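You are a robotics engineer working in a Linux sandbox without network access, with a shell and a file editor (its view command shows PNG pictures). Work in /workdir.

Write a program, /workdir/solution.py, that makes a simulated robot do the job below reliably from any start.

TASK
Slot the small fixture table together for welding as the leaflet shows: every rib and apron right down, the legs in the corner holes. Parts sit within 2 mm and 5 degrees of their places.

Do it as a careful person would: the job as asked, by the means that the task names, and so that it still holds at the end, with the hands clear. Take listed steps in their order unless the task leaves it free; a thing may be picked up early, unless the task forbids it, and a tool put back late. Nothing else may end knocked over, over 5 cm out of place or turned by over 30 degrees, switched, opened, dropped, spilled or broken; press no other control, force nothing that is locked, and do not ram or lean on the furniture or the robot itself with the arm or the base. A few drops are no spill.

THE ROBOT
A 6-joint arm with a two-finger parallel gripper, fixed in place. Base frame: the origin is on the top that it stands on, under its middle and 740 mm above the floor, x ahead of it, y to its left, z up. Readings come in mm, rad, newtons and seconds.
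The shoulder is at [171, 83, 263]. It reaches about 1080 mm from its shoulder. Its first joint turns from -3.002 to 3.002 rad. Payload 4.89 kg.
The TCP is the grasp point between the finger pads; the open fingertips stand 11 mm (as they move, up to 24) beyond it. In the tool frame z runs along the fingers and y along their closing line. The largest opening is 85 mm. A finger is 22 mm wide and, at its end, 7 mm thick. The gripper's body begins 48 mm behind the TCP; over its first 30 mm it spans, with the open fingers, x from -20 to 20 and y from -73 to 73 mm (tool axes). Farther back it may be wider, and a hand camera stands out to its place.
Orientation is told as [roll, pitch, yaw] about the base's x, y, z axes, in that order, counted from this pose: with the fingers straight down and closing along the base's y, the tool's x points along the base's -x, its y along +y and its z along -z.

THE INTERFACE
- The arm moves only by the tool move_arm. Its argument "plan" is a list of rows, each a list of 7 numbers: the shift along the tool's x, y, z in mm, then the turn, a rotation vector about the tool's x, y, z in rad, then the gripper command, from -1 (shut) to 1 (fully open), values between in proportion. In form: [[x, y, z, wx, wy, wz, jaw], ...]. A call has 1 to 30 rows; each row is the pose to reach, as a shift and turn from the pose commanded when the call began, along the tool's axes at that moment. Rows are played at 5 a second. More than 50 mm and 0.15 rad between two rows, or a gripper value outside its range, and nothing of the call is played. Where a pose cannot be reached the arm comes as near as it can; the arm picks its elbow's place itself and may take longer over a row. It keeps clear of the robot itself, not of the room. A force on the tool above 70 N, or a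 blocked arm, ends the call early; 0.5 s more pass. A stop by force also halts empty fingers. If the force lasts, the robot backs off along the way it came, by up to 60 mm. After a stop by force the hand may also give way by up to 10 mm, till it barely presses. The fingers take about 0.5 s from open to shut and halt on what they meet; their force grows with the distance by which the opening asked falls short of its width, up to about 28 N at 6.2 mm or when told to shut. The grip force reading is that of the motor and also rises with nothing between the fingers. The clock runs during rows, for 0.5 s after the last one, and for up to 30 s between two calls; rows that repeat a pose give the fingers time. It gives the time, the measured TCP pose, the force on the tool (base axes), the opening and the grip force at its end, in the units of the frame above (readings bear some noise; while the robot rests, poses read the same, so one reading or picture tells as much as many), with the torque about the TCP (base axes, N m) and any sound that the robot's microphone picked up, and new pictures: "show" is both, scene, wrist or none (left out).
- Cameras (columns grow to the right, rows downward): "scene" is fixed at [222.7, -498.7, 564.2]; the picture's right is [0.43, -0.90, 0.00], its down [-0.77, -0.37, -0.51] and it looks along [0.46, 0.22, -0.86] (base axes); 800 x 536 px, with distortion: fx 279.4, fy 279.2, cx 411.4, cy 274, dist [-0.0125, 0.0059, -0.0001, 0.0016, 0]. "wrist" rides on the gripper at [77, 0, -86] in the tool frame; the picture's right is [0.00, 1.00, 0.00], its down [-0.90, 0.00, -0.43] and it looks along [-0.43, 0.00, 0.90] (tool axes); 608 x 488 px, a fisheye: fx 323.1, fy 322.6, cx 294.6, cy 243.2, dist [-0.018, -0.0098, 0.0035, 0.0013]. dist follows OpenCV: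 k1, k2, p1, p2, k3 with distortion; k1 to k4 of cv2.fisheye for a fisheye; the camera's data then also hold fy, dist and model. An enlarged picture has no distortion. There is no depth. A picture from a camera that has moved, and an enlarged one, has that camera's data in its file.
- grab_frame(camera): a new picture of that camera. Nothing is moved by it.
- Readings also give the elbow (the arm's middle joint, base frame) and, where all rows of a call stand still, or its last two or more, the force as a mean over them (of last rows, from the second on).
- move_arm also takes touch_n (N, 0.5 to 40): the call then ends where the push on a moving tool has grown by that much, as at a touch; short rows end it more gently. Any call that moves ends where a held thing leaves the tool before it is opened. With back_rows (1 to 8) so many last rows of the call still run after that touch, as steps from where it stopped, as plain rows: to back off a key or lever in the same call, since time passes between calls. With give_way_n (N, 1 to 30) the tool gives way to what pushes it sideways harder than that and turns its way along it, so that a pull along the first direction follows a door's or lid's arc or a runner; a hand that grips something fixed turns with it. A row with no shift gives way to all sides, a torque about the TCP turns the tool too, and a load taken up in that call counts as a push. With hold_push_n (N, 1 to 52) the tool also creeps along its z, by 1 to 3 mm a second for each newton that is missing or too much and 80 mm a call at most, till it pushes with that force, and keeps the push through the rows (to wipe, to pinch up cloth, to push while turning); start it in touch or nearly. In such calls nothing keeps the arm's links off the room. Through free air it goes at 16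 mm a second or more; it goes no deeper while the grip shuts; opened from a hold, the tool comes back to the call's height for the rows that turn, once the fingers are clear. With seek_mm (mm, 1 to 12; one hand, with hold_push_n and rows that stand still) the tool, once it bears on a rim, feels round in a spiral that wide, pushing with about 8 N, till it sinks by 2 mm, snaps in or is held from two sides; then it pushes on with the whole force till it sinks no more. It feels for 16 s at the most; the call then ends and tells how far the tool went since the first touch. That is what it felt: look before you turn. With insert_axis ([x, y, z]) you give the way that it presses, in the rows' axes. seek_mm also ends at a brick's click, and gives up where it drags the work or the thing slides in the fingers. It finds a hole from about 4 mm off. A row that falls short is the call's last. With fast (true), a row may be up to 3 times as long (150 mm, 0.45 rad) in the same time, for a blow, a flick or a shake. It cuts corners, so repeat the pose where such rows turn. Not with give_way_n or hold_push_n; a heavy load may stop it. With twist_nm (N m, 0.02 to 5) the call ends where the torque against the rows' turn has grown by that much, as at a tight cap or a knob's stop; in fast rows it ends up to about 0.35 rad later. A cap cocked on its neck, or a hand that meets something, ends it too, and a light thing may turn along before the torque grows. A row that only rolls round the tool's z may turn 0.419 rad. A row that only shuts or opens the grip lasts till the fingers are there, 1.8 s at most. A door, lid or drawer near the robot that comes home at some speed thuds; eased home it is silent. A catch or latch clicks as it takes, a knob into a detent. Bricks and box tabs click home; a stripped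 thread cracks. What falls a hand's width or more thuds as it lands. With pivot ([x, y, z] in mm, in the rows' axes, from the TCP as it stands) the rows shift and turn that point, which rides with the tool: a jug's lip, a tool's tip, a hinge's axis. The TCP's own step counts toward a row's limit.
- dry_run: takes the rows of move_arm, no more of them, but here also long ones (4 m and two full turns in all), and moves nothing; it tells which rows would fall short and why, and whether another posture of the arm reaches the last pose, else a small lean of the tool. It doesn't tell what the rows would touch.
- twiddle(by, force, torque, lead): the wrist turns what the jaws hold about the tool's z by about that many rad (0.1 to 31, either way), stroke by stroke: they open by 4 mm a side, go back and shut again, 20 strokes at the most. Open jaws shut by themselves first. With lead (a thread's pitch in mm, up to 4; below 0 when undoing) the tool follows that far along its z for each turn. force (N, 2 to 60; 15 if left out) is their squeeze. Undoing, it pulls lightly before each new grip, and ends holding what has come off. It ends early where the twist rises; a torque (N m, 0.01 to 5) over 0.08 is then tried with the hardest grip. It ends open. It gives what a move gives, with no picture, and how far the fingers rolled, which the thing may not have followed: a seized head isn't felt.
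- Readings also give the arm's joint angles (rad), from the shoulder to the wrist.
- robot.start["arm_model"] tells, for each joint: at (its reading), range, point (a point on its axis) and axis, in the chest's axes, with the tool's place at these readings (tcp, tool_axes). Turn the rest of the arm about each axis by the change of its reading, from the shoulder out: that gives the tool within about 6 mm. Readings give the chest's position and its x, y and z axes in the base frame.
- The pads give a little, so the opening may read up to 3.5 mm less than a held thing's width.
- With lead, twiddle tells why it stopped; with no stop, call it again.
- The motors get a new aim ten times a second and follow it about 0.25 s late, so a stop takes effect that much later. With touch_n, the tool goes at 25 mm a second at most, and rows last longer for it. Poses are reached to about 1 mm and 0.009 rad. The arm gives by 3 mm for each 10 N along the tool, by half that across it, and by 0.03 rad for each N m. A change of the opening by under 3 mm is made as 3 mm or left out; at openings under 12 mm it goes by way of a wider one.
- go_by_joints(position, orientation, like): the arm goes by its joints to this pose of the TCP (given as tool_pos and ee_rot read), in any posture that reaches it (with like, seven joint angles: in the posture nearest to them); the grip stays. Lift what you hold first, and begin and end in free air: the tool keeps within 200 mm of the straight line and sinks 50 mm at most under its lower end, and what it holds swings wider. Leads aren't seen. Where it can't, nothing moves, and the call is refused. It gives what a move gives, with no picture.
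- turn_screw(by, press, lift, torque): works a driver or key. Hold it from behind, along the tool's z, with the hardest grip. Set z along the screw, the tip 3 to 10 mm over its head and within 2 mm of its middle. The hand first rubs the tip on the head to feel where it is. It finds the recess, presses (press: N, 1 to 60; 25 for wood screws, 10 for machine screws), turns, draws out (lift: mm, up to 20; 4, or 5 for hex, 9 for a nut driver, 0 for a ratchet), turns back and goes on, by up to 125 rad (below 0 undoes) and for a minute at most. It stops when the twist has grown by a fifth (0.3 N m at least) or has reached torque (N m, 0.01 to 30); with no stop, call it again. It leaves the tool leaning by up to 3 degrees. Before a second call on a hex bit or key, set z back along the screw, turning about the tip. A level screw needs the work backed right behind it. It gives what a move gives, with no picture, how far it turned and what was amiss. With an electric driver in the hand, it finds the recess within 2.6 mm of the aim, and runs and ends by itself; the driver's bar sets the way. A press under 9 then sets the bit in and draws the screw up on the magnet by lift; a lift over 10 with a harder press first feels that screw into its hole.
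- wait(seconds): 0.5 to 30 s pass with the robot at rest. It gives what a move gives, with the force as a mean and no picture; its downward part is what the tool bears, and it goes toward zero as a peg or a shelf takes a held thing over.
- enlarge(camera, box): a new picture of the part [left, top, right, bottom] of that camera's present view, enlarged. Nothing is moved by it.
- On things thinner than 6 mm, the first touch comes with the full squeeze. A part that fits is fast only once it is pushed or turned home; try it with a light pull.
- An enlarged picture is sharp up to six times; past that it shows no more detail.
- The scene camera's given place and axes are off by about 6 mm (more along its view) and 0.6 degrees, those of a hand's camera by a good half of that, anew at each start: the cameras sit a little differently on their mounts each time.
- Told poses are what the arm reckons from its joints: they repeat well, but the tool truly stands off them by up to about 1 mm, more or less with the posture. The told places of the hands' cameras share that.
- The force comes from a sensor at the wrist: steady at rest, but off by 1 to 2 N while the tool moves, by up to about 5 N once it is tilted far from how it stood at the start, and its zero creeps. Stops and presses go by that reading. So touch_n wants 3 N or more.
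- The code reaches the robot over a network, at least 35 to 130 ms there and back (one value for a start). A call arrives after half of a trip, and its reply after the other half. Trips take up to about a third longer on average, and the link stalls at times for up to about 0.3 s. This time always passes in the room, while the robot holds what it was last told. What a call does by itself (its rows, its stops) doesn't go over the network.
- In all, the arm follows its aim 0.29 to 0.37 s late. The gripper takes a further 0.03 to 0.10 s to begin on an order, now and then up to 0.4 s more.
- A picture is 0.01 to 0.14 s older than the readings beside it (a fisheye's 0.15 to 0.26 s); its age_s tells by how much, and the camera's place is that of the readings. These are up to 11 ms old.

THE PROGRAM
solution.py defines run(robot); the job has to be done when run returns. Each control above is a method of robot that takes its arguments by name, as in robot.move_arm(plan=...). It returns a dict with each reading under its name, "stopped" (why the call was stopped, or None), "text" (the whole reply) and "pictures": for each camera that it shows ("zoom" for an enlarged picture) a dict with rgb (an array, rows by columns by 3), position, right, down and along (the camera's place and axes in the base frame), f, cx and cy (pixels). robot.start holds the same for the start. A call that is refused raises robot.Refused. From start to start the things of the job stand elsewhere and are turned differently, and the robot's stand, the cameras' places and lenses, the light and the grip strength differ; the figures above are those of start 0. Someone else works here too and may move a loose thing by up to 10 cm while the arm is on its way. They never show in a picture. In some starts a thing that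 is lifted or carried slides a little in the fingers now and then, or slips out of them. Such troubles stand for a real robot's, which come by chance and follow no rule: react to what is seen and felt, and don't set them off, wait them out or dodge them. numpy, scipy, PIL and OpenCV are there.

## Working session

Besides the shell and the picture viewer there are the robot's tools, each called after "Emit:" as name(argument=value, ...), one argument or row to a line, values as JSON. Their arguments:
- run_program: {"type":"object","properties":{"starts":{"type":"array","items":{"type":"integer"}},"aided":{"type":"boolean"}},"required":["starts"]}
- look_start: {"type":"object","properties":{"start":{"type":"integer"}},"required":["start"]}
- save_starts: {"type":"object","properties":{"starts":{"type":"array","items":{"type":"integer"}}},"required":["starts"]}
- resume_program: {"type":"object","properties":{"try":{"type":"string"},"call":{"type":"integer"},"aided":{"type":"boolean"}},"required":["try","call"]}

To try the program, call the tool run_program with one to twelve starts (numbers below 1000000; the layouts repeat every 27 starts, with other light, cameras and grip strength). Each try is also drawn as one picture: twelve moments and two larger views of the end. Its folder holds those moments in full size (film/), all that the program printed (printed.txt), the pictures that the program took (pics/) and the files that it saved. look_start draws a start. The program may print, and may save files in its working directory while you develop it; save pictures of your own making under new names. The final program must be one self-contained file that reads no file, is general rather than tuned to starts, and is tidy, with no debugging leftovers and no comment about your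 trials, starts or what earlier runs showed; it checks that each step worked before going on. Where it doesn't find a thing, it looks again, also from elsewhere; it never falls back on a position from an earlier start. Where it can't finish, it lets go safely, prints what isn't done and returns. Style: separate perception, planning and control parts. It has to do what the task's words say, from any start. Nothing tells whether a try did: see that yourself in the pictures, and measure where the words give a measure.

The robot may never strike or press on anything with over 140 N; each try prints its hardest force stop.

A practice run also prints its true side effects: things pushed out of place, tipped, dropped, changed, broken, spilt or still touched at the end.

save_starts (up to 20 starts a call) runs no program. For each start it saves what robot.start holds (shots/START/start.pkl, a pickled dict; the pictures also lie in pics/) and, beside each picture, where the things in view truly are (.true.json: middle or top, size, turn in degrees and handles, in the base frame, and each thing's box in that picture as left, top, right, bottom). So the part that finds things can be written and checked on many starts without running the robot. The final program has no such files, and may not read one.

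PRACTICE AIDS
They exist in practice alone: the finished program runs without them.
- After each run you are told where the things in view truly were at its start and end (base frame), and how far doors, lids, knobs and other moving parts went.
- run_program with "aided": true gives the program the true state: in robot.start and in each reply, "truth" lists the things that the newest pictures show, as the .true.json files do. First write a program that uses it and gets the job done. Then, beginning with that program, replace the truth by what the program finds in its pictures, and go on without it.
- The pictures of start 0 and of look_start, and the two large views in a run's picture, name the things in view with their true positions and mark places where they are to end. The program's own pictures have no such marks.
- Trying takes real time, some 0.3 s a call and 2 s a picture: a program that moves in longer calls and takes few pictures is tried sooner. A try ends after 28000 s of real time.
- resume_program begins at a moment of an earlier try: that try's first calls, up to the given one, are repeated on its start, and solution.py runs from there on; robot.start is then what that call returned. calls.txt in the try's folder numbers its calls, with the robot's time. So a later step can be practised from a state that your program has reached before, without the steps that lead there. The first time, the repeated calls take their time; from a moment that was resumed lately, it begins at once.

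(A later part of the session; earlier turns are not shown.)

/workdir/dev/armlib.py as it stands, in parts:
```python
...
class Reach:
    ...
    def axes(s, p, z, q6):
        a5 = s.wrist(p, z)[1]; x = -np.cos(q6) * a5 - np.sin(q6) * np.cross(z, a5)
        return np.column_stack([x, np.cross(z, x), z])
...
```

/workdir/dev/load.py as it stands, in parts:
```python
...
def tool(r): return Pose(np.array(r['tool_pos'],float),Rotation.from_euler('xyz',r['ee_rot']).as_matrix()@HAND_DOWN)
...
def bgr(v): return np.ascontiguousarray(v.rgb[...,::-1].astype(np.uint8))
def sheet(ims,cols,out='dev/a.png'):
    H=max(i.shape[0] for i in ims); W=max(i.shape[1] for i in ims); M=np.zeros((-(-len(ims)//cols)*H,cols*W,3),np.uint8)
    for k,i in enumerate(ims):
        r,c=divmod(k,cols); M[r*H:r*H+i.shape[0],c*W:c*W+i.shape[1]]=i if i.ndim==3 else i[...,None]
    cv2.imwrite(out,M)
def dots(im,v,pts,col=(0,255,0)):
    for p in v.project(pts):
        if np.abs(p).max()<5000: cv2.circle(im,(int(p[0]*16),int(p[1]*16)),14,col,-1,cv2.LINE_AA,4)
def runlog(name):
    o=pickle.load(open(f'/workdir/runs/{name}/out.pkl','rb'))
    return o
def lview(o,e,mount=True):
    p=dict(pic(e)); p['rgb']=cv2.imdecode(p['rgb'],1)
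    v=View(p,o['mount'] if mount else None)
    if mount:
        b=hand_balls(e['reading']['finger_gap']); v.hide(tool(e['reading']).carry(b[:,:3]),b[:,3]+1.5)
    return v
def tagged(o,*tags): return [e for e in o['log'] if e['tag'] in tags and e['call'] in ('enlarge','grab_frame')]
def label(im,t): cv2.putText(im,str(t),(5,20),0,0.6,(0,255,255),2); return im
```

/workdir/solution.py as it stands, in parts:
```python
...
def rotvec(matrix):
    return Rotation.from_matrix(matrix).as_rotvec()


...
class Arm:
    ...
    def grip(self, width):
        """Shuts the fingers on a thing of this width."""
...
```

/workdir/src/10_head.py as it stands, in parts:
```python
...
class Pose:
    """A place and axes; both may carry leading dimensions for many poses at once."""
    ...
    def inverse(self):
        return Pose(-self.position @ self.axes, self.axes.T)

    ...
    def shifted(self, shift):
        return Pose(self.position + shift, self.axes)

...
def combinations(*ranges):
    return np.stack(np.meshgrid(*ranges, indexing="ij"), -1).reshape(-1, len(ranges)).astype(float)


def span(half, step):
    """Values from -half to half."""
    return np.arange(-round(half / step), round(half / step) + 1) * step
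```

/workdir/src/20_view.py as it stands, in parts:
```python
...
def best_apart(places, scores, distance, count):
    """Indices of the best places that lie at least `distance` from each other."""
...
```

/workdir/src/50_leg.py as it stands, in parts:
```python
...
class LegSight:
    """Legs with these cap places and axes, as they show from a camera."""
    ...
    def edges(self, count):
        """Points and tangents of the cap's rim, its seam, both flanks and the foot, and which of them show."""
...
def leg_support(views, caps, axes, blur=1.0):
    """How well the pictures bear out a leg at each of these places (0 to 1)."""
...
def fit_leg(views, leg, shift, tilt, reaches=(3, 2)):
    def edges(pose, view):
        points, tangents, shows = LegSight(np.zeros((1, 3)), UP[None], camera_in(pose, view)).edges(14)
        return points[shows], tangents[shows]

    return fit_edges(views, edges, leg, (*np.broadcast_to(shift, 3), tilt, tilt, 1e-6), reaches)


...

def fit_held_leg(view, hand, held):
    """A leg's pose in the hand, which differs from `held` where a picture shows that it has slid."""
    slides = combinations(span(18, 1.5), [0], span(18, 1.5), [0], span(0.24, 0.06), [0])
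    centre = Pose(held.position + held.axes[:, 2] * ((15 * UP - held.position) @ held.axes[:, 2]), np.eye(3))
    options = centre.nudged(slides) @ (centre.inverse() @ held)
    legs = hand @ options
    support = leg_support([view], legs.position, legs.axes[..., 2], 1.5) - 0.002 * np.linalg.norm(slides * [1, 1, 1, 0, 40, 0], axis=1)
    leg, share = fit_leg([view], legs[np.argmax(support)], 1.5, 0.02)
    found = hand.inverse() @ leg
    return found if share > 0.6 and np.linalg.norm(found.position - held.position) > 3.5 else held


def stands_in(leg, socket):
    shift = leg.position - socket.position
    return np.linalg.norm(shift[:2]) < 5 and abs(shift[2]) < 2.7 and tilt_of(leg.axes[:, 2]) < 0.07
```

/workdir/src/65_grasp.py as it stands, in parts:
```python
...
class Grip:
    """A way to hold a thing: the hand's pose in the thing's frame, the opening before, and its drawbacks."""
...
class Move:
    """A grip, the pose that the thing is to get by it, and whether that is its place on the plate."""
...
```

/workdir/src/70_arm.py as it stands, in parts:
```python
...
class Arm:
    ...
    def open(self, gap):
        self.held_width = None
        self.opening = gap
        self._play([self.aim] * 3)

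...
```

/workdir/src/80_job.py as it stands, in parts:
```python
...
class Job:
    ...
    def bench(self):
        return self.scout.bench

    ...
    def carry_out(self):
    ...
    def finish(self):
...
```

```bash
cd /workdir; cat dev/load.py dev/rec.py dev/t27.py dev/t28.py; ls dev runs
```

```text
import pickle,sys,glob,time,os
for f in sorted(glob.glob('/workdir/src/*.py')): exec(compile(open(f).read(),f,'exec'))
np.set_printoptions(precision=4,suppress=True,linewidth=200)
def pic(r): return list(r['pictures'].values())[0]
def tool(r): return Pose(np.array(r['tool_pos'],float),Rotation.from_euler('xyz',r['ee_rot']).as_matrix()@HAND_DOWN)
def mkview(r,mount):
    v=View(pic(r),mount); b=hand_balls(r['reading']['finger_gap']); v.hide(tool(r['reading']).carry(b[:,:3]),b[:,3]+2); return v
def bgr(v): return np.ascontiguousarray(v.rgb[...,::-1].astype(np.uint8))
def sheet(ims,cols,out='dev/a.png'):
    H=max(i.shape[0] for i in ims); W=max(i.shape[1] for i in ims); M=np.zeros((-(-len(ims)//cols)*H,cols*W,3),np.uint8)
    for k,i in enumerate(ims):
        r,c=divmod(k,cols); M[r*H:r*H+i.shape[0],c*W:c*W+i.shape[1]]=i if i.ndim==3 else i[...,None]
    cv2.imwrite(out,M)
def dots(im,v,pts,col=(0,255,0)):
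    for p in v.project(pts):
        if np.abs(p).max()<5000: cv2.circle(im,(int(p[0]*16),int(p[1]*16)),14,col,-1,cv2.LINE_AA,4)
def runlog(name):
    o=pickle.load(open(f'/workdir/runs/{name}/out.pkl','rb'))
    return o
def lview(o,e,mount=True):
    p=dict(pic(e)); p['rgb']=cv2.imdecode(p['rgb'],1)
    v=View(p,o['mount'] if mount else None)
    if mount:
        b=hand_balls(e['reading']['finger_gap']); v.hide(tool(e['reading']).carry(b[:,:3]),b[:,3]+1.5)
    return v
def tagged(o,*tags): return [e for e in o['log'] if e['tag'] in tags and e['call'] in ('enlarge','grab_frame')]
def label(im,t): cv2.putText(im,str(t),(5,20),0,0.6,(0,255,255),2); return im
import pickle, traceback, time
class Rec:
    def __init__(s, robot): s.r = robot; s.start = robot.start; s.Refused = robot.Refused; s.log = []; s.tag = ''; s.truth = {}; s.last = robot.start; s.extra = {}
    def __getattr__(s, name):
        def call(**kw):
            r = getattr(s.r, name)(**kw)
            if 'tool_pos' in r: s.last = r
            e = {k: v for k, v in r.items() if k != 'pictures'}
            e['pictures'] = {k: {**p, 'rgb': cv2.imencode('.png', np.asarray(p['rgb']))[1]} for k, p in (r.get('pictures') or {}).items()}
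            e.update(call=name, kw=kw, tag=s.tag, n=len(s.log) + 1, reading={k: v for k, v in s.last.items() if k not in ('pictures', 'truth', 'arm_model')})
            s.log.append(e)
            if r.get('truth'): s.seen = r['truth']
            return r
        return call
    def save(s): pickle.dump({'log': s.log, 'arm_model': s.start.get('arm_model'), **s.extra}, open('out.pkl', 'wb'))
exec(open('dev/load.py').read())
K={k.name:k for k in LEAFLET_ORDER}
def world(name):
    o=runlog(name); st=pickle.load(open(f'shots/{int(name.split("start")[1])%27}/start.pkl','rb')); R=Reach(st)
    B=Bench(Plate(*o['plate'])); E=tagged(o,'first','survey'); V=[lview(o,e) for e in E]
    T={t['name']+str(t['centre']):t for e in E for t in e['truth']}.values()
    for kinds in RACKS:
        P=[Part(K[t['name']],Pose(np.array(t['centre'])+22.5*UP,turn(UP*np.radians(t['yaw']))),True) for t in T if t['name'] in [k.name for k in kinds]]
        B.parts+=P; B.fixtures+=rack_solids(P)
    for t in T:
        if t['name']!='table leg': continue
        a=UP if t['tilt']==0 else heading(np.radians(t['yaw']+90))
        if t['tilt'] and (a[0]<-.5 or a[1]>.5): a=-a
        B.legs.append(Pose(np.array(t['centre'])+[0,0,.5*(t['tilt']>0)]+40.75*a,axes_about(a)))
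    t0=time.time(); B.ground.add(V,B.fixtures); print('ground %.1f'%(time.time()-t0))
    return o,R,B
if __name__=='__main__':
  ims=[]
  for s in (36,32,43,46):
    o,R,B=world(f'010_start{s}'); G=B.ground
    t0=time.time(); edge=choose_edge(R,B); print(s,'edge',edge,'%.1f'%(time.time()-t0))
    for p in B.parts[:1]+B.parts[3:5]+B.parts[-1:]:
        t0=time.time(); m=plan_part_move(R,p,B.seat(p.kind,p.kind.places[0]),edge,B.solids([p,*B.legs])); print('  ',p.kind.name,p.pose.position,m and (m.grip.cost,m.final),'%.1f'%(time.time()-t0))
    for pos,x in (((330,-650,2),0.3),((300,-450,8),1.5)):
        p=Part(LONG_RIB,Pose(B.plate.centre*[1,1,0]+np.array(pos)-[200,-450,0]-(130,0,0)*np.array(pos[2]>2),axes_of(heading(x+1),heading(x+1+np.pi/2))))
        t0=time.time(); m=plan_part_move(R,p,B.seat(p.kind,p.kind.places[0]),edge,B.solids(B.legs)); print('   flat',m and (m.grip.cost,m.final,m.grip.width),'%.1f'%(time.time()-t0))
    p=Part(CROSS_RIB,next(overhanging(*edge))); t0=time.time(); m=plan_part_move(R,p,B.seat(p.kind,p.kind.places[0]),edge,B.solids(B.legs)); print('   edge',m and (m.grip.cost,m.final,m.grip.hand.position),'%.1f'%(time.time()-t0))
    print('   park',parking_places(R,B,B.legs[0])[:,:2].tolist())
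    h=np.where(G.off_bench<0,60,0)+np.where(G.off_unknown<0,80,0)+np.clip(G.into_large,0,115); im=np.dstack([h]*3).astype(np.uint8)
    im[np.min([f.distance(G.points+UP*5) for f in B.things()],0)<0]=(0,200,0); ims.append(im[::-1])
  sheet(ims,4)
exec(open('dev/load.py').read())
for s in (29,30,32,34,36,43,46):
    o=runlog(f'010_start{s}'); out=[]
    for e in tagged(o,'leghover'):
        v=lview(o,e); exp=Pose(*e['exp'][:2]); h=tool(e['reading']); held=h.inverse()@exp
        tr=min([t for t in e['truth'] if t['name']=='table leg'],key=lambda t:np.linalg.norm(t['centre']-exp.position))
        t0=time.time()
        slides = combinations(span(18, 1.5), [0], span(18, 1.5), [0], span(0.24, 0.06), [0])
        centre = Pose(held.position + held.axes[:, 2] * ((15 * UP - held.position) @ held.axes[:, 2]), np.eye(3))
        legs = h @ (centre.nudged(slides) @ (centre.inverse() @ held))
        support = leg_support([v], legs.position, legs.axes[..., 2], 1.5) - 0.002 * np.linalg.norm(slides * [1, 1, 1, 0, 40, 0], axis=1)
        leg, share = fit_leg([v], legs[np.argmax(support)], 1.5, 0.02)
        out.append('%s %s t%.0f %.2f %.2f|'%((tr['centre']-exp.backed(40.75).position).round(),(leg.backed(40.75).position-exp.backed(40.75).position).round(1),np.degrees(np.arccos(leg.axes[:,2]@exp.axes[:,2])),support.max(),share))
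    print(s,*out)
dev:
a.png
armlib.py
b.png
base.py
collect.py
exp1.py
exp2.py
exp3.py
kin.py
load.py
m0.png
m1.png
m2.png
mont.py
mounts.pkl
rec.py
showk.py
t1.py
t10.py
t11.py
t12.py
t13.py
t14.py
t15.py
t16.py
t17.py
t18.py
t19.py
t2.py
t20.py
t21.py
t22.py
t23.py
t24.py
t25.py
t26.py
t27.py
t28.py
t3.py
t4.py
t5.py
t6.py
t7.py
t8.py
t9.py

runs:
003_start12
004_start12
005_start12
006_start12
007_start1
007_start15
007_start20
007_start24
007_start5
007_start6
008_start7
009_start33
009_start34
010_start29
010_start30
010_start32
010_start34
010_start36
010_start37
010_start43
010_start44
010_start46
010_start47
011_start30
```

```bash
cd /workdir; python dev/t28.py; cat > dev/t29.py <<'E'
exec(open('dev/load.py').read())
ims=[]
for s in (29,30,32,34):
    o=runlog(f'010_start{s}')
    for e in tagged(o,'leghover')[:2]:
        v=lview(o,e); exp=Pose(*e['exp'][:2]); im=bgr(v)
        p,t,sh=LegSight(exp.position[None],exp.axes[None,:,2],v.position).edges(14); dots(im,v,p[sh]); im[v.hidden]//=2
        ims.append(cv2.resize(label(im,s),None,fx=.7,fy=.7))
sheet(ims,4)
E
python dev/t29.py
```

```text
29 [-0.  0. -0.] [ 0.1  1.  -0.2] t1 0.75 0.75| [-0.  0.  1.] [0.9 0.7 1. ] t1 0.67 0.90| [-0.  1.  0.] [ 2.8 -3.4 -6.9] t4 0.67 0.63| [ 0.  0. -0.] [  2.9  -9.3 -14.7] t10 0.58 0.55|
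30 [-0. -0. -0.] [-0.1 -1.3  0.5] t5 0.62 0.62| [-0. -1. -0.] [  1.4 -10.6  -8.2] t8 0.64 0.41| [1. 0. 0.] [-0.1  0.7 -1. ] t1 0.79 1.00| [ 0.  0. -1.] [-1.   1.4  0.4] t1 0.69 0.96|
32 [-0.  0.  1.] [ 1.4 -2.1  0.4] t2 0.71 0.64| [ 1. -0. -1.] [ 1.2 -1.6  5.7] t3 0.57 0.60|
34 [3. 1. 0.] [-2.9  7.5  4.5] t14 0.52 0.30| [-0.  0. -0.] [ 1.4 -0.2 -0.1] t0 0.59 0.85| [ 0.  0. -0.] [  4.6 -10.4  -5.8] t9 0.55 0.44| [ 1.  0. -0.] [  3.8 -15.3 -11. ] t10 0.51 0.39|
36 [ 1.  1. -1.] [ 0.8 -0.8  0.1] t6 0.63 0.63| [ 0.  1. -0.] [ 0.8  0.6 -1.4] t1 0.61 0.98| [ 1.  0. -0.] [0.5 1.8 0.2] t1 0.71 0.90|
43 [0. 0. 1.] [-0.4 -2.3 -0.8] t1 0.66 0.84| [1. 0. 0.] [ 0.3 -2.  -1.2] t0 0.75 0.96| [ 1.  1. -0.] [ 2.2 -5.7 -6.7] t4 0.62 0.63|
46 [-1.  0.  0.] [-0.5  0.7  1.1] t1 0.75 0.78| [-1.  1.  0.] [-0.1  0.5  0.1] t1 0.80 0.98| [ 0. -0.  1.] [ 0.9 -0.2  0.5] t1 0.66 0.87| [-0.  0. -1.] [ 0.  -0.5  0. ] t1 0.77 0.90|
```

View /workdir/dev/a.png

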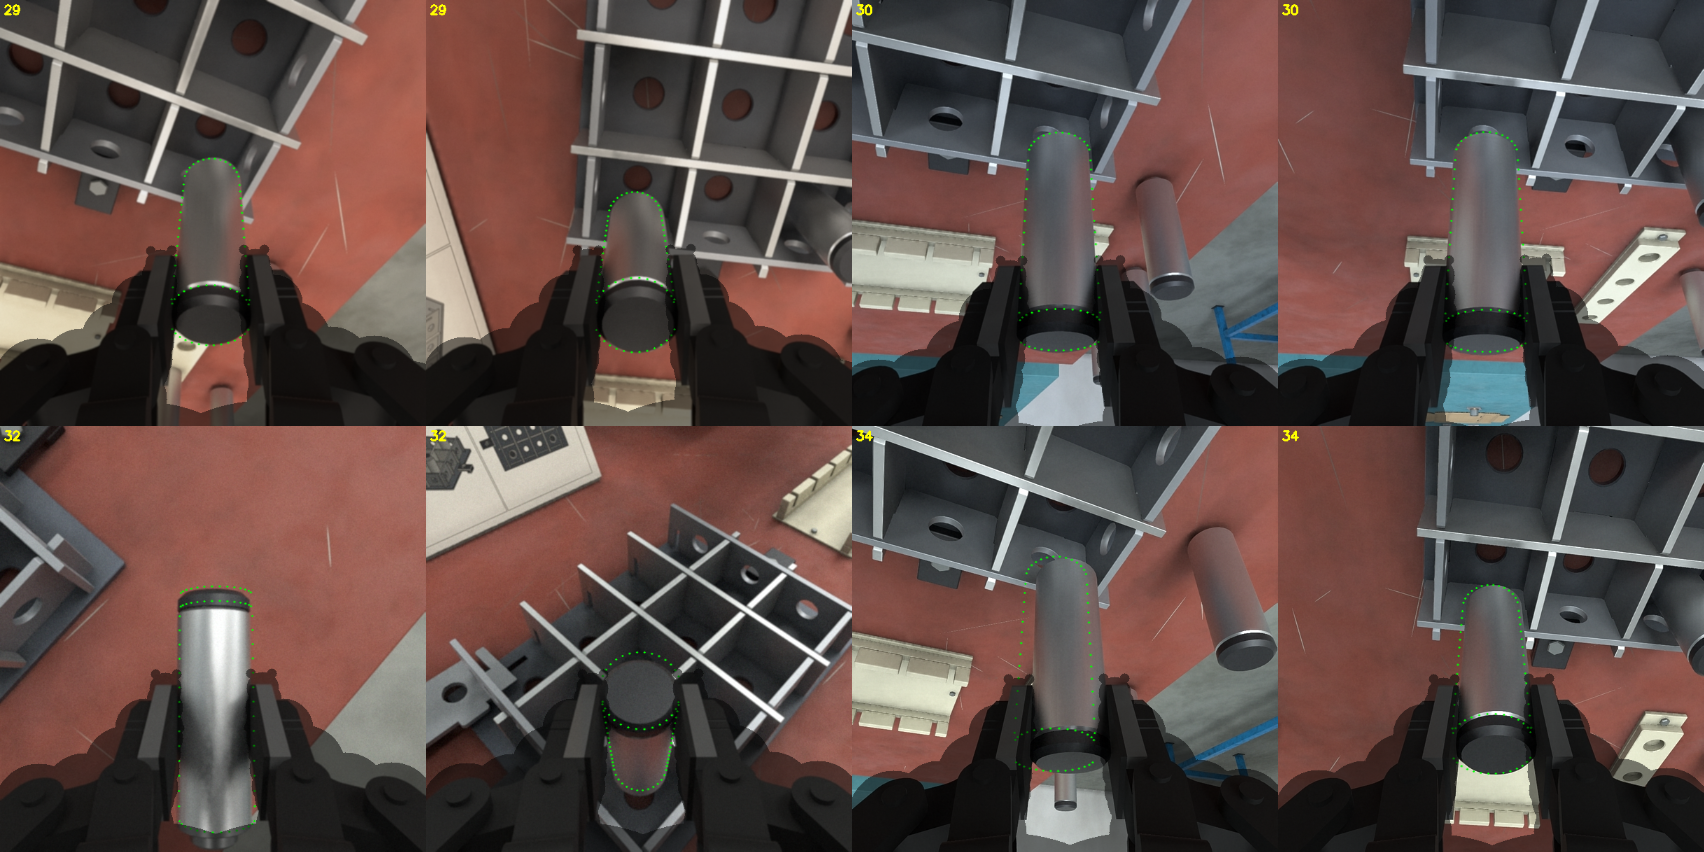

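```bash
cd /workdir; python - <<'E'
import re
s=open('src/50_leg.py').read()
a=s.index('def fit_held_leg'); b=s.index('def stands_in')
s=s[:a]+'''def fit_held_leg(view, hand, held):
    """A leg's pose in the hand, which differs from `held` where a picture shows that it has slid."""
    legs = hand @ held.shifted(combinations(span(18, 1.0), [0], span(18, 1.0)))
    axes = np.broadcast_to(legs.axes[:, 2], legs.position.shape)
    likely = best_apart(legs.position, leg_support([view], legs.position, axes, 1.5), 3, 6)
    _, unslid = fit_leg([view], hand @ held, 1.0, 0.015, (6, 3, 2))
    leg, share = max((fit_leg([view], Pose(legs.position[i], legs.axes), 1.5, 0.015, (6, 3, 2)) for i in likely),
                     key=lambda fit: fit[1])
    return held.shifted((hand.inverse() @ leg).position - held.position) if share > max(0.7, unslid + 0.2) else held


'''+s[b:]
open('src/50_leg.py','w').write(s)
E
cat > dev/t28.py <<'E'
exec(open('dev/load.py').read())
rng=np.random.default_rng(0)
for s in (29,30,32,34,36,43,46):
    o=runlog(f'010_start{s}'); out=[]
    for e in tagged(o,'leghover'):
        v=lview(o,e); exp=Pose(*e['exp'][:2]); h=tool(e['reading']); held=h.inverse()@exp
        t0=time.time(); r=[]
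        for k in range(3):
            a=rng.uniform(0,6.28); d=np.array([np.cos(a),0,np.sin(a)])*rng.uniform(5,13)*(k>0)
            f=fit_held_leg(v,h,held.shifted(d)); r.append('%.0f>%.0f'%(np.linalg.norm(d),np.linalg.norm(f.position-held.position)))
        out.append(' '.join(r)+' |')
    print(s,*out,'%.1f'%(time.time()-t0))
E
python dev/t28.py
```

```text
29 0>0 5>1 12>1 | 0>0 12>2 5>5 | 0>0 6>2 9>2 | 0>0 6>2 10>1 | 0.6
30 0>0 13>1 10>1 | 0>0 11>11 7>7 | 0>0 8>8 8>1 | 0>0 12>1 10>2 | 0.6
32 0>3 7>3 5>3 | 0>0 11>11 5>5 | 0.6
34 0>0 10>10 10>10 | 0>0 6>6 12>1 | 0>0 8>2 13>2 | 0>0 9>2 11>2 | 0.6
36 0>0 12>2 11>2 | 0>0 12>2 13>2 | 0>0 12>2 7>2 | 0.6
43 0>0 9>3 12>3 | 0>0 5>3 5>3 | 0>0 6>3 6>1 | 0.6
46 0>0 9>1 7>2 | 0>0 7>1 9>1 | 0>0 8>3 10>2 | 0>0 10>3 6>6 | 0.5
```

```bash
cd /workdir; cat > dev/main.py <<'E'

# ---- development harness ----
import pickle, traceback, time, sys
np.set_printoptions(precision=2, suppress=True, linewidth=200)
TR = open('trace.txt', 'w')
def stack():
    f, names = sys._getframe(2), []
    while f:
        if isinstance(f.f_locals.get('self'), (Job, Scout)) and f.f_code.co_name[0] != '<': names.append(f.f_code.co_name)
        f = f.f_back
    return '/'.join(n for n in names[::-1] if n not in ('carry_out', 'attempt', 'advance'))
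class Rec:
    def __init__(s, robot): s.r = robot; s.start = robot.start; s.Refused = robot.Refused; s.log = []; s.last = robot.start; s.extra = {}; s.hook = None
    def __getattr__(s, name):
        def call(**kw):
            tag = stack()
            if s.hook: kw = s.hook(name, kw, tag) or kw
            r = getattr(s.r, name)(**kw)
            if 'tool_pos' in r: s.last = r
            e = {k: v for k, v in r.items() if k != 'pictures'}
            e['pictures'] = {k: {**p, 'rgb': cv2.imencode('.png', np.asarray(p['rgb']))[1]} for k, p in (r.get('pictures') or {}).items()}
            e.update(call=name, kw=kw, tag=tag, n=len(s.log) + 1, reading={k: v for k, v in s.last.items() if k not in ('pictures', 'truth', 'arm_model')})
            s.log.append(e)
            if r.get('stopped') and 'touch_n' not in kw and 'seek_mm' not in kw: say('STOP', tag, r['stopped'])
            if 'seek_mm' in kw: say('SEEK', tag, r['stopped'])
            return r
        return call
    def save(s): pickle.dump({'log': s.log, 'arm_model': s.start.get('arm_model'), **s.extra}, open('out.pkl', 'wb'))
def say(*a): print('%4d %5.0f' % (len(REC.log), REC.last['time_s']), *a, file=TR, flush=True)
def short(x):
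    if isinstance(x, Pose): return 'P%s' % np.round(x.position, 1)
    if isinstance(x, float): return '%.2f' % x
    if isinstance(x, Move): return 'Move(cost %.2f w%.0f final %s %s)' % (x.grip.cost, x.grip.width, x.final, short(x.target))
    if isinstance(x, Grip): return 'Grip(%s z%s)' % (short(x.hand), x.hand.axes[:, 2])
    if isinstance(x, (tuple, list)): return '(' + ', '.join(map(short, x)) + ')'
    return str(x)[:70]
def traced(owner, name, fmt=lambda a, r: short(r)):
    f = owner[name] if isinstance(owner, dict) else getattr(owner, name)
    def g(*a, **k):
        t0 = time.process_time(); r = f(*a, **k); say(name, fmt(a, r), '[%.1fs]' % (time.process_time() - t0)); return r
    owner.__setitem__(name, g) if isinstance(owner, dict) else setattr(owner, name, g)
def delta(a, b):
    d = a.inverse() @ b; return 'd%s r%s' % (d.position, (rotvec(d.axes) * 1000).round())
G = globals()
for n in ('calibrate', 'hole_support', 'find_stray_part', 'plan_part_move', 'plan_leg_move', 'plan_parking', 'choose_edge', 'fit_bench_edge', 'plan_press'): traced(G, n)
for n in ('fit_held_part', 'fit_seated_part', 'fit_racked_part'): traced(G, n, lambda a, r: '%s %s %.2f' % (a[1].name, delta(a[2], r[0]), r[1]))
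traced(G, 'fit_held_leg', lambda a, r: short(r.position - a[2].position))
traced(G, 'surest_leg', lambda a, r: '%s -> %s %s' % (short(a[1]), short(r), r and r.axes[:, 2]))
traced(G, 'find_legs', lambda a, r: short(r) if len(a) < 3 else '')
traced(G, 'leg_in_the_way'); traced(Job, 'lower')
_let_go = Job.let_go
def let_go(self): say('SETBACK', sys.exc_info()[1], self.arm.pose.position); _let_go(self)
Job.let_go = let_go
def run(robot):
    global REC
    REC = Rec(robot); job = Job(REC)
    if 'make_hook' in G: REC.hook = make_hook(job)
    try:
        job.carry_out(); job.finish()
    except Exception: traceback.print_exc(limit=-4, file=sys.stdout)
    REC.extra.update(mount=job.arm.mount, plate=job.bench and (job.bench.plate.centre, job.bench.plate.yaw)); REC.save(); say('END')
E
cat src/*.py dev/main.py > solution.py; python -c "import solution"
```

```text
(no output)
```

Emit:
run_program(
  starts=[30],
  aided=true,
)

```text
start 30: the program ran to its end; ended at 1691 s after 659 calls; force stops 0; side effects: none; picture: runs/012_start30/film.png
truly, at the start (base frame, mm): long rib middle [354.0, -810.0, 27.0], turned 90.0 degrees; long apron middle [318.0, -810.0, 27.0], turned 90.0 degrees; long apron middle [282.0, -810.0, 27.0], turned 90.0 degrees; long rib middle [246.0, -810.0, 27.0], turned 90.0 degrees; cross rib middle [330.0, -282.0, 27.0], turned 180.0 degrees; end apron middle [330.0, -246.0, 27.0], turned 180.0 degrees; cross rib middle [330.0, -210.0, 27.0], turned 180.0 degrees; cross rib middle [330.0, -174.0, 27.0], turned 180.0 degrees; end apron middle [330.0, -138.0, 27.0], turned 180.0 degrees; table leg middle [403.0, -948.0, 41.0], turned 30.0 degrees; table leg middle [511.0, -891.0, 41.0], turned -167.0 degrees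; table leg middle [506.0, -774.0, 41.0], turned -139.0 degrees; table leg middle [465.0, -647.0, 41.0], turned -124.0 degrees
truly, at the end (base frame, mm): long rib middle [355.0, -500.0, 23.0], turned 90.0 degrees; long apron middle [405.0, -500.0, 23.0], turned 90.0 degrees; long apron middle [255.0, -500.0, 23.0], turned 90.0 degrees; long rib middle [305.0, -500.0, 23.0], turned 90.0 degrees; cross rib middle [330.0, -450.0, 23.0], turned -180.0 degrees; end apron middle [330.0, -400.0, 23.0], turned -180.0 degrees; cross rib middle [330.0, -550.0, 23.0], turned 180.0 degrees; cross rib middle [330.0, -500.0, 23.0], turned 180.0 degrees; end apron middle [330.0, -600.0, 23.0], turned 0.0 degrees; table leg middle [380.0, -575.0, 41.0], turned 28.0 degrees; table leg middle [353.0, -636.0, 22.0], turned 76.0 degrees; table leg middle [506.0, -774.0, 41.0], turned -139.0 degrees; table leg middle [465.0, -647.0, 41.0], turned -124.0 degrees
Setback: the end apron is not in the hand as it was grasped.
Setback: a leg is not down in its hole.
Setback: a leg is not down in its hole.
Setback: the arm did not get where it was sent.
Setback: the arm did not get where it was sent.
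Setback: the arm did not get where it was sent.
Setback: the arm did not get where it was sent.
Setback: the arm did not get where it was sent.
Setback: the arm did not get where it was sent.
Setback: the arm did not get where it was sent.
Setback: the arm did not get where it was sent.
Not done: leg at (-75, -50), leg at (-75, 50), leg at (75, -50), leg at (75, 50).
```

```bash
cd /workdir; cut -c1-190 runs/012_start30/trace.txt
```

```text
  33    79 calibrate ([ 2.79 -1.36  2.55 -0.   -0.    0.01], Plate(centre=array([ 328.86, -499.42,    6.  ]), yaw=np.float64(1.5710, 0.90) [0.3s]
  35    83 fit_racked_part long rib d[-2.38  2.05 -0.14] r[-1.  0.  0.] 0.93 [0.1s]
  35    83 fit_racked_part long rib d[-2.43  2.15 -0.12] r[-3.  0. -0.] 0.89 [0.1s]
  35    83 fit_racked_part long rib d[-2.38  2.19 -0.19] r[-1. -0. -0.] 0.87 [0.1s]
  35    83 fit_racked_part long rib d[-2.15  2.01  0.01] r[15.  2.  2.] 0.97 [0.1s]
  35    83 hole_support 0.02 [0.0s]
  35    83 hole_support 0.41 [0.0s]
  35    83 hole_support 0.41 [0.0s]
  35    83 hole_support 0.02 [0.0s]
  37    90 fit_racked_part cross rib d[ 3.99  2.26 -0.29] r[ 2. -0. -0.] 0.91 [0.1s]
  37    90 fit_racked_part cross rib d[4.04 2.12 0.1 ] r[ 4.  0. -0.] 0.94 [0.1s]
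  37    90 fit_racked_part cross rib d[4.03 2.11 0.13] r[ 6. -0. -0.] 0.93 [0.0s]
  37    90 fit_racked_part cross rib d[4.14 2.12 0.12] r[ 3. -0. -0.] 0.87 [0.1s]
  37    90 fit_racked_part cross rib d[4.14 2.11 0.08] r[-13.  -0.  -0.] 0.92 [0.1s]
  37    90 hole_support 0.48 [0.0s]
  37    90 hole_support 0.05 [0.0s]
  37    90 hole_support 0.05 [0.0s]
  37    90 hole_support 0.49 [0.0s]
  37    90 hole_support 0.06 [0.0s]
  37    90 find_legs ((P[ 402.  -948.7   80.8], 0.72), (P[ 511.  -890.8   81.2], 0.72), (P[ 505.3 -773.3   81.8], 0.71), (P[ 464.9 -645.5   82.8], 0.70), (P[ 400.5 -135.9   28.7], 0.54), (P[
  41   108 find_legs  [0.8s]
  41   108 surest_leg P[ 402.  -948.7   80.8] -> P[ 401.  -947.9   81.2] [0. 0. 1.] [1.1s]
  45   118 find_legs  [0.7s]
  45   118 surest_leg P[ 511.  -890.8   81.2] -> P[ 510.  -891.2   80.4] [0. 0. 1.] [1.0s]
  49   127 find_legs  [0.7s]
  49   127 surest_leg P[ 505.3 -773.3   81.8] -> P[ 504.6 -773.1   81.4] [0. 0. 1.] [0.9s]
  53   136 find_legs  [0.7s]
  53   136 surest_leg P[ 464.9 -645.5   82.8] -> P[ 464.5 -646.3   81.5] [0. 0. 1.] [0.9s]
  60   153 find_legs  [0.8s]
  60   153 surest_leg P[ 464.5 -646.3   81.5] -> P[ 464.3 -646.7   81.5] [0. 0. 1.] [1.1s]
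  60   153 plan_part_move Move(cost 0.00 w4 final True P[ 353.9 -499.4   46. ]) [0.1s]
  60   153 leg_in_the_way None [0.0s]
  62   158 fit_racked_part long rib d[0.4  0.02 0.43] r[-0.  2. -1.] 0.97 [0.1s]
  69   174 fit_held_part long rib d[0.05 1.1  0.  ] r[ 0.  1. -2.] 1.00 [0.2s]
  72   179 lower -0.39 [0.0s]
  77   189 fit_seated_part long rib d[ 0.09 -0.23 -0.45] r[-1.  5.  2.] 0.82 [0.1s]
  84   207 find_legs  [0.8s]
  84   207 surest_leg P[ 464.3 -646.7   81.5] -> P[ 464.2 -646.7   81.3] [0. 0. 1.] [1.1s]
  84   207 plan_part_move Move(cost 0.00 w4 final True P[ 303.9 -499.4   46. ]) [0.1s]
  84   207 leg_in_the_way None [0.0s]
  86   213 fit_racked_part long rib d[-0.01 -0.16  0.14] r[-0.  2. -3.] 1.00 [0.1s]
  92   229 fit_held_part long rib d[0.05 1.1  0.  ] r[-0. -2. -2.] 0.97 [0.2s]
  94   232 lower -0.35 [0.0s]
  99   242 fit_seated_part long rib d[-0.36  0.16 -0.74] r[ 1. -1. -1.] 0.95 [0.1s]
 105   254 find_legs  [0.8s]
 105   254 surest_leg P[ 464.2 -646.7   81.3] -> P[ 464.3 -646.7   81.1] [0. 0. 1.] [1.1s]
 105   254 plan_part_move Move(cost 0.00 w4 final True P[ 403.9 -499.4   46. ]) [0.1s]
 105   254 leg_in_the_way None [0.0s]
 107   259 fit_racked_part long apron d[ 0.21 -0.34  0.43] r[-0.  2. -0.] 0.97 [0.1s]
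 113   275 fit_held_part long apron d[-0.15  0.77 -0.  ] r[-0. -0. -0.] 0.95 [0.2s]
 115   278 lower 0.01 [0.0s]
 120   289 fit_seated_part long apron d[-0.35 -0.32 -0.15] r[-2.  1.  0.] 0.91 [0.1s]
 127   307 find_legs  [0.8s]
 127   307 surest_leg P[ 464.3 -646.7   81.1] -> P[ 464.4 -646.6   81.6] [0. 0. 1.] [1.1s]
 127   307 plan_part_move Move(cost 0.00 w4 final True P[ 253.9 -499.4   46. ]) [0.1s]
 127   307 leg_in_the_way None [0.0s]
 129   313 fit_racked_part long apron d[ 0.2  -0.67  0.59] r[0. 1. 2.] 0.96 [0.1s]
 136   329 fit_held_part long apron d[-0.15  1.23  0.01] r[-0. -2. -2.] 0.92 [0.2s]
 139   334 lower 0.00 [0.0s]
 144   344 fit_seated_part long apron d[ 0.03  0.15 -0.22] r[ 2. -1. -0.] 0.95 [0.1s]
 150   355 find_legs  [0.7s]
 150   355 surest_leg P[ 464.4 -646.6   81.6] -> P[ 464.5 -646.6   81.8] [0. 0. 1.] [1.0s]
 150   355 plan_part_move Move(cost 0.00 w4 final True P[ 328.9 -499.4   46. ]) [0.1s]
 150   355 leg_in_the_way None [0.0s]
 152   363 fit_racked_part cross rib d[-0.45 -0.24  0.25] r[ 0. -0.  1.] 0.99 [0.1s]
 158   379 fit_held_part cross rib d[ 0.02 -0.85  0.  ] r[-0.  1.  3.] 0.97 [0.1s]
 161   403 SEEK advance_part/slot_in/lower None
 161   403 lower -0.85 [0.0s]
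 166   414 fit_seated_part cross rib d[ 0.9   0.06 -0.28] r[ 3.  9. -0.] 0.76 [0.1s]
 172   428 find_legs  [0.8s]
 172   428 surest_leg P[ 464.5 -646.6   81.8] -> P[ 464.5 -646.7   81.9] [0. 0. 1.] [1.1s]
 172   428 plan_part_move Move(cost 0.00 w4 final True P[ 328.9 -549.4   46. ]) [0.1s]
 172   428 leg_in_the_way None [0.0s]
 174   436 fit_racked_part cross rib d[-0.46 -0.2   0.1 ] r[ 0. -0. -0.] 0.82 [0.1s]
 181   453 fit_held_part cross rib d[ 0.57 -0.66  0.  ] r[0. 0. 3.] 0.92 [0.2s]
 185   467 SEEK advance_part/slot_in/lower stopped in row 4: it sank and bears again, or is held from two sides; the commanded pose is now the measured one
 185   467 lower -0.47 [0.0s]
 190   477 fit_seated_part cross rib d[ 0.27  0.06 -0.43] r[ 2.  0. -0.] 0.75 [0.1s]
 196   491 find_legs  [0.8s]
 196   491 surest_leg P[ 464.5 -646.7   81.9] -> P[ 464.4 -646.4   81.8] [0. 0. 1.] [1.1s]
 196   491 plan_part_move Move(cost 0.00 w4 final True P[ 328.8 -449.4   46. ]) [0.1s]
 196   491 leg_in_the_way None [0.0s]
 198   500 fit_racked_part cross rib d[-0.3  -0.41  0.21] r[ 0. -0.  1.] 1.00 [0.1s]
 204   513 fit_held_part cross rib d[-0.33 -1.05  0.  ] r[-0.  0.  4.] 0.97 [0.2s]
 207   534 SEEK advance_part/slot_in/lower stopped in row 4: it sank and bears again, or is held from two sides; the commanded pose is now the measured one
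 207   534 lower -0.91 [0.0s]
 212   544 fit_seated_part cross rib d[-0.33  0.04 -0.44] r[ 3.  1. -0.] 0.79 [0.1s]
 218   558 find_legs  [0.8s]
 218   558 surest_leg P[ 464.4 -646.4   81.8] -> P[ 464.4 -646.7   81.4] [0. 0. 1.] [1.1s]
 218   558 plan_part_move Move(cost 0.20 w4 final True P[ 328.9 -599.4   46. ]) [0.1s]
 218   558 leg_in_the_way None [0.0s]
 220   565 fit_racked_part end apron d[ 0.28 -0.13  0.08] r[-0. -0. -1.] 0.98 [0.1s]
 227   586 fit_held_part end apron d[-3.18  1.02  0.  ] r[ 0.  1. -1.] 0.53 [0.1s]
 227   586 SETBACK the end apron is not in the hand as it was grasped [ 326.6 -599.4  113.5]
 238   615 find_legs  [0.7s]
 238   615 surest_leg P[ 464.4 -646.7   81.4] -> P[ 464.4 -646.6   81.6] [0. 0. 1.] [1.0s]
 240   622 fit_seated_part long rib d[ 0.06 -0.07 -0.07] r[-0.  4. -1.] 0.67 [0.1s]
 243   632 fit_seated_part long rib d[ 0.07  0.16 -0.01] r[1. 0. 1.] 0.82 [0.1s]
 246   641 fit_seated_part long apron d[ 0.03 -0.17 -0.1 ] r[-3.  2. -1.] 0.78 [0.1s]
 249   651 fit_seated_part long apron d[ 0.24  0.15 -0.  ] r[1. 3. 1.] 0.83 [0.1s]
 251   656 fit_seated_part cross rib d[ 0.52  0.02 -0.03] r[ 2. -0. -0.] 0.72 [0.1s]
 253   658 fit_seated_part cross rib d[ 0.22  0.05 -0.35] r[ 2.  1. -0.] 0.75 [0.1s]
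 255   660 fit_seated_part cross rib d[-0.43  0.09 -0.51] r[ 4.  1. -0.] 0.78 [0.1s]
 261   675 find_stray_part (P[ 419.  -786.4    5.4], 0.44) [3.8s]
 267   691 find_stray_part (P[ 457.1 -787.6    8.4], 0.46) [3.5s]
 273   709 find_stray_part (P[ 421.4 -784.2    0.8], 0.45) [3.6s]
 279   727 find_stray_part (P[ 325.9 -599.1   65.8], 0.82) [3.9s]
 285   744 find_stray_part (P[ 420.  -836.4    9.5], 0.51) [4.1s]
 285   744 plan_part_move Move(cost 0.20 w4 final True P[ 328.9 -599.4   46. ]) [0.2s]
 285   744 leg_in_the_way None [0.0s]
 292   764 fit_held_part end apron d[ 0.21 -1.06  0.  ] r[ 0. -2.  1.] 0.93 [0.1s]
 294   771 lower -0.13 [0.0s]
 299   782 fit_seated_part end apron d[0.29 0.17 0.28] r[ 4.  1. -0.] 0.80 [0.1s]
 305   796 find_legs  [0.7s]
 305   796 surest_leg P[ 464.4 -646.6   81.6] -> P[ 464.3 -646.5   81.9] [0. 0. 1.] [1.0s]
 305   796 plan_part_move Move(cost 0.20 w4 final True P[ 328.8 -399.4   46. ]) [0.1s]
 305   796 leg_in_the_way None [0.0s]
 307   804 fit_racked_part end apron d[-0.46 -0.55  0.18] r[ 0. -0. -0.] 0.99 [0.1s]
 314   818 fit_held_part end apron d[ 0.43 -0.67 -0.  ] r[-0.  0.  1.] 0.79 [0.1s]
 316   826 lower 0.20 [0.0s]
 321   836 fit_seated_part end apron d[-0.53  0.36 -0.16] r[ 6. -4.  0.] 0.89 [0.1s]
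 323   841 fit_seated_part long rib d[ 0.58 -0.06  0.26] r[-0. -3.  0.] 0.66 [0.1s]
 326   850 fit_seated_part long rib d[-0.26  0.04 -0.25] r[0. 3. 0.] 0.75 [0.1s]
 329   860 fit_seated_part long apron d[ 0.45 -0.11  0.24] r[-3. -2.  0.] 0.77 [0.1s]
 332   869 fit_seated_part long apron d[-0.18  0.13 -0.04] r[ 1.  4. -0.] 0.77 [0.1s]
 334   874 fit_seated_part cross rib d[0.64 0.04 0.53] r[ 2.  0. -0.] 0.73 [0.1s]
 336   876 fit_seated_part cross rib d[0.54 0.06 0.14] r[ 2.  0. -0.] 0.73 [0.1s]
 338   878 fit_seated_part cross rib d[-0.03  0.06  0.19] r[ 2. -0. -0.] 0.74 [0.1s]
 340   881 fit_seated_part end apron d[-0.01  0.19  0.4 ] r[ 4. -1. -0.] 0.78 [0.1s]
 342   884 fit_seated_part end apron d[-0.26  0.38 -0.07] r[ 6. -4.  0.] 0.90 [0.1s]
 348   898 find_legs  [0.7s]
 348   898 surest_leg P[ 464.3 -646.5   81.9] -> P[ 464.2 -646.6   81.3] [0. 0. 1.] [1.0s]
 352   912 find_legs  [0.7s]
 352   912 surest_leg P[ 401.  -947.9   81.2] -> P[ 401.4 -948.3   80.9] [0. 0. 1.] [1.0s]
 352   912 plan_leg_move (Grip(P[-5.6 -0.  -0.4] z[ 0.5   0.   -0.87]), P[ 401.4 -948.3   80.9], P[ 378.9 -574.4   82. ]) [0.6s]
 359   930 fit_held_leg [0. 0. 0.] [0.2s]
 362   940 lower 0.05 [0.0s]
 369   952 find_legs  [0.7s]
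 369   952 surest_leg P[ 378.9 -574.4   82. ] -> None None [1.0s]
 369   952 SETBACK a leg is not down in its hole [ 410.  -565.4  181.3]
 378   974 find_legs ((P[ 378.4 -573.8   83.4], 0.50), (P[ 291.3 -388.8   12.5], 0.45), (P[ 279.1 -403.    40. ], 0.45), (P[ 265.9 -608.8   33.1], 0.41), (P[ 329.  -644.5   12.5], 0.40), (P[
 382   983 find_legs  [0.8s]
 382   983 surest_leg P[ 378.4 -573.8   83.4] -> None None [1.1s]
 386   992 find_legs  [0.9s]
 386   992 surest_leg P[ 291.3 -388.8   12.5] -> None None [1.2s]
 390  1001 find_legs  [0.9s]
 390  1001 surest_leg P[ 279.1 -403.    40. ] -> None None [1.2s]
 394  1010 find_legs  [0.9s]
 394  1010 surest_leg P[ 265.9 -608.8   33.1] -> None None [1.2s]
 398  1019 find_legs  [0.8s]
 398  1019 surest_leg P[ 329.  -644.5   12.5] -> None None [1.1s]
 402  1028 find_legs  [0.7s]
 402  1028 surest_leg P[ 344.8 -489.4  133.4] -> None None [1.0s]
 406  1037 find_legs  [0.8s]
 406  1037 surest_leg P[ 405.6 -565.9   12.5] -> None None [1.2s]
 410  1046 find_legs  [0.8s]
 410  1046 surest_leg P[ 403.6 -404.6   12.5] -> None None [1.1s]
 421  1070 find_legs ((P[ 331.1 -345.7   12.5], 0.49), (P[ 302.8 -172.    12.5], 0.47), (P[ 510.3 -887.6   73.6], 0.45), (P[ 299.  -177.2   32.6], 0.42), (P[ 336.1 -484.6   12.5], 0.41), (P[
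 425  1083 find_legs  [0.8s]
 425  1083 surest_leg P[ 331.1 -345.7   12.5] -> None None [1.2s]
 429  1092 find_legs  [0.8s]
 429  1092 surest_leg P[ 302.8 -172.    12.5] -> None None [1.1s]
 433  1100 find_legs  [0.7s]
 433  1100 surest_leg P[ 299.  -177.2   32.6] -> None None [1.1s]
 437  1111 find_legs  [0.9s]
 437  1111 surest_leg P[ 336.1 -484.6   12.5] -> None None [1.2s]
 441  1121 find_legs  [0.8s]
 441  1121 surest_leg P[ 301.  -206.4   12.5] -> None None [1.1s]
 445  1130 find_legs  [0.9s]
 445  1130 surest_leg P[ 333.1 -377.3   12.5] -> None None [1.2s]
 449  1139 find_legs  [0.9s]
 449  1139 surest_leg P[ 416.3 -420.5   12.5] -> None None [1.2s]
 461  1164 find_legs ((P[ 243.7 -570.5   40.7], 0.52), (P[ 248.5 -555.8   62.7], 0.50), (P[ 244.3 -584.9   25. ], 0.49), (P[ 307.7 -363.1   93.7], 0.49), (P[ 309.7 -580.8   84.4], 0.48), (P[
 465  1179 find_legs  [0.8s]
 465  1179 surest_leg P[ 243.7 -570.5   40.7] -> None None [1.1s]
 469  1188 find_legs  [0.7s]
 469  1188 surest_leg P[ 248.5 -555.8   62.7] -> None None [1.1s]
 473  1196 find_legs  [0.8s]
 473  1196 surest_leg P[ 244.3 -584.9   25. ] -> None None [1.1s]
 477  1205 find_legs  [0.7s]
 477  1205 surest_leg P[ 307.7 -363.1   93.7] -> None None [1.1s]
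 481  1214 find_legs  [0.7s]
 481  1214 surest_leg P[ 309.7 -580.8   84.4] -> None None [1.0s]
 485  1223 find_legs  [0.8s]
 485  1223 surest_leg P[ 242.2 -549.7   12.5] -> None None [1.1s]
 489  1232 find_legs  [0.8s]
 489  1232 surest_leg P[ 270.8 -424.9   12.5] -> None None [1.1s]
 493  1240 find_legs  [0.8s]
 493  1240 surest_leg P[ 250.2 -538.4   32.6] -> None None [1.0s]
 496  1252 fit_seated_part long rib d[ 0.53 -0.1   0.2 ] r[-1. -2. -0.] 0.67 [0.1s]
 499  1262 fit_seated_part long rib d[-0.07  0.05 -0.03] r[ 0.  3. -0.] 0.74 [0.1s]
 502  1271 fit_seated_part long apron d[-0.77 -0.12  0.24] r[-2. -1.  0.] 0.68 [0.1s]
 505  1281 fit_seated_part long apron d[-0.09  0.13 -0.03] r[ 1.  4. -1.] 0.78 [0.1s]
 507  1286 fit_seated_part cross rib d[0.5  0.04 0.05] r[ 2.  0. -0.] 0.70 [0.1s]
 509  1288 fit_seated_part cross rib d[0.46 0.04 0.25] r[ 2.  0. -0.] 0.73 [0.1s]
 511  1290 fit_seated_part cross rib d[0.02 0.05 0.35] r[ 2. -1. -0.] 0.73 [0.1s]
 513  1293 fit_seated_part end apron d[ 0.63  0.1  -0.48] r[ 3.  1. -0.] 0.68 [0.1s]
 515  1296 fit_seated_part end apron d[-0.3   0.36  0.04] r[ 6. -4.  0.] 0.89 [0.1s]
 519  1307 find_legs  [0.7s]
 519  1307 surest_leg P[ 510.  -891.2   80.4] -> P[ 510.1 -891.5   80.5] [0. 0. 1.] [1.0s]
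 519  1307 plan_leg_move (Grip(P[-5.6 -0.  -0.4] z[ 0.5   0.   -0.87]), P[ 510.1 -891.5   80.5], P[ 378.9 -574.4   82. ]) [0.6s]
 527  1331 fit_held_leg [0. 0. 0.] [0.2s]
 531  1352 SEEK advance_leg/move_leg/lower None
 531  1352 lower 58.85 [0.0s]
 532  1369 SEEK advance_leg/move_leg None
 539  1382 find_legs  [0.8s]
 539  1382 surest_leg P[ 378.9 -574.4   82. ] -> None None [1.1s]
 539  1382 SETBACK a leg is not down in its hole [ 346.8 -582.9  178. ]
 549  1411 find_legs ((P[ 415.  -600.8  124.5], 0.45), (P[ 413.4 -522.3  131.2], 0.43), (P[ 240.7 -428.1   12.5], 0.40), (P[ 266.9 -414.4   37.1], 0.39), (P[ 466.4 -650.6   69.9], 0.39), (P[
 553  1421 find_legs  [0.6s]
 553  1421 surest_leg P[ 415.  -600.8  124.5] -> None None [0.9s]
 557  1430 find_legs  [0.6s]
 557  1430 surest_leg P[ 413.4 -522.3  131.2] -> None None [0.9s]
 561  1439 find_legs  [0.8s]
 561  1439 surest_leg P[ 240.7 -428.1   12.5] -> None None [1.1s]
 565  1447 find_legs  [0.8s]
 565  1447 surest_leg P[ 266.9 -414.4   37.1] -> None None [1.1s]
 569  1457 find_legs  [0.6s]
 569  1457 surest_leg P[ 424.4 -621.8  109.6] -> None None [0.9s]
 573  1466 find_legs  [0.8s]
 573  1466 surest_leg P[ 295.1 -398.7   12.5] -> None None [1.2s]
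 577  1476 find_legs  [0.8s]
 577  1476 surest_leg P[ 409.7 -567.1   12.5] -> None None [1.1s]
 587  1495 find_legs ((P[ 390.7 -648.4   16.6], 0.54), (P[ 293.  -166.7   13.4], 0.49), (P[ 330.5 -345.8   12.5], 0.48), (P[ 370.4 -382.8  102.4], 0.43), (P[ 251.5 -389.2   12.5], 0.42), (P[
 591  1509 find_legs  [0.8s]
 591  1509 surest_leg P[ 390.7 -648.4   16.6] -> P[ 389.2 -647.5   12.1] [ 0.93 -0.3  -0.22] [1.1s]
 595  1520 find_legs  [0.8s]
 595  1520 surest_leg P[ 293.  -166.7   13.4] -> None None [1.1s]
 599  1530 find_legs  [0.9s]
 599  1530 surest_leg P[ 330.5 -345.8   12.5] -> None None [1.2s]
 603  1539 find_legs  [0.7s]
 603  1539 surest_leg P[ 370.4 -382.8  102.4] -> None None [1.0s]
 607  1548 find_legs  [0.8s]
 607  1548 surest_leg P[ 251.5 -389.2   12.5] -> None None [1.1s]
 611  1557 find_legs  [0.6s]
 611  1557 surest_leg P[ 371.6 -369.2  127.3] -> None None [0.9s]
 614  1577 SETBACK the arm did not get where it was sent [ 220.1 -159.4  195.9]
 623  1600 SETBACK the arm did not get where it was sent [ 235.9 -101.5  201.7]
 631  1621 SETBACK the arm did not get where it was sent [248.  -47.2 202.4]
 637  1641 SETBACK the arm did not get where it was sent [264.2  -2.1 202.4]
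 645  1662 SETBACK the arm did not get where it was sent [247.8  50.4 203. ]
 653  1684 SETBACK the arm did not get where it was sent [242.1  96.6 201.6]
 655  1687 SETBACK the arm did not get where it was sent [241.9  96.6 203.6]
 657  1689 SETBACK the arm did not get where it was sent [241.9  96.6 203.6]
 659  1691 END
```

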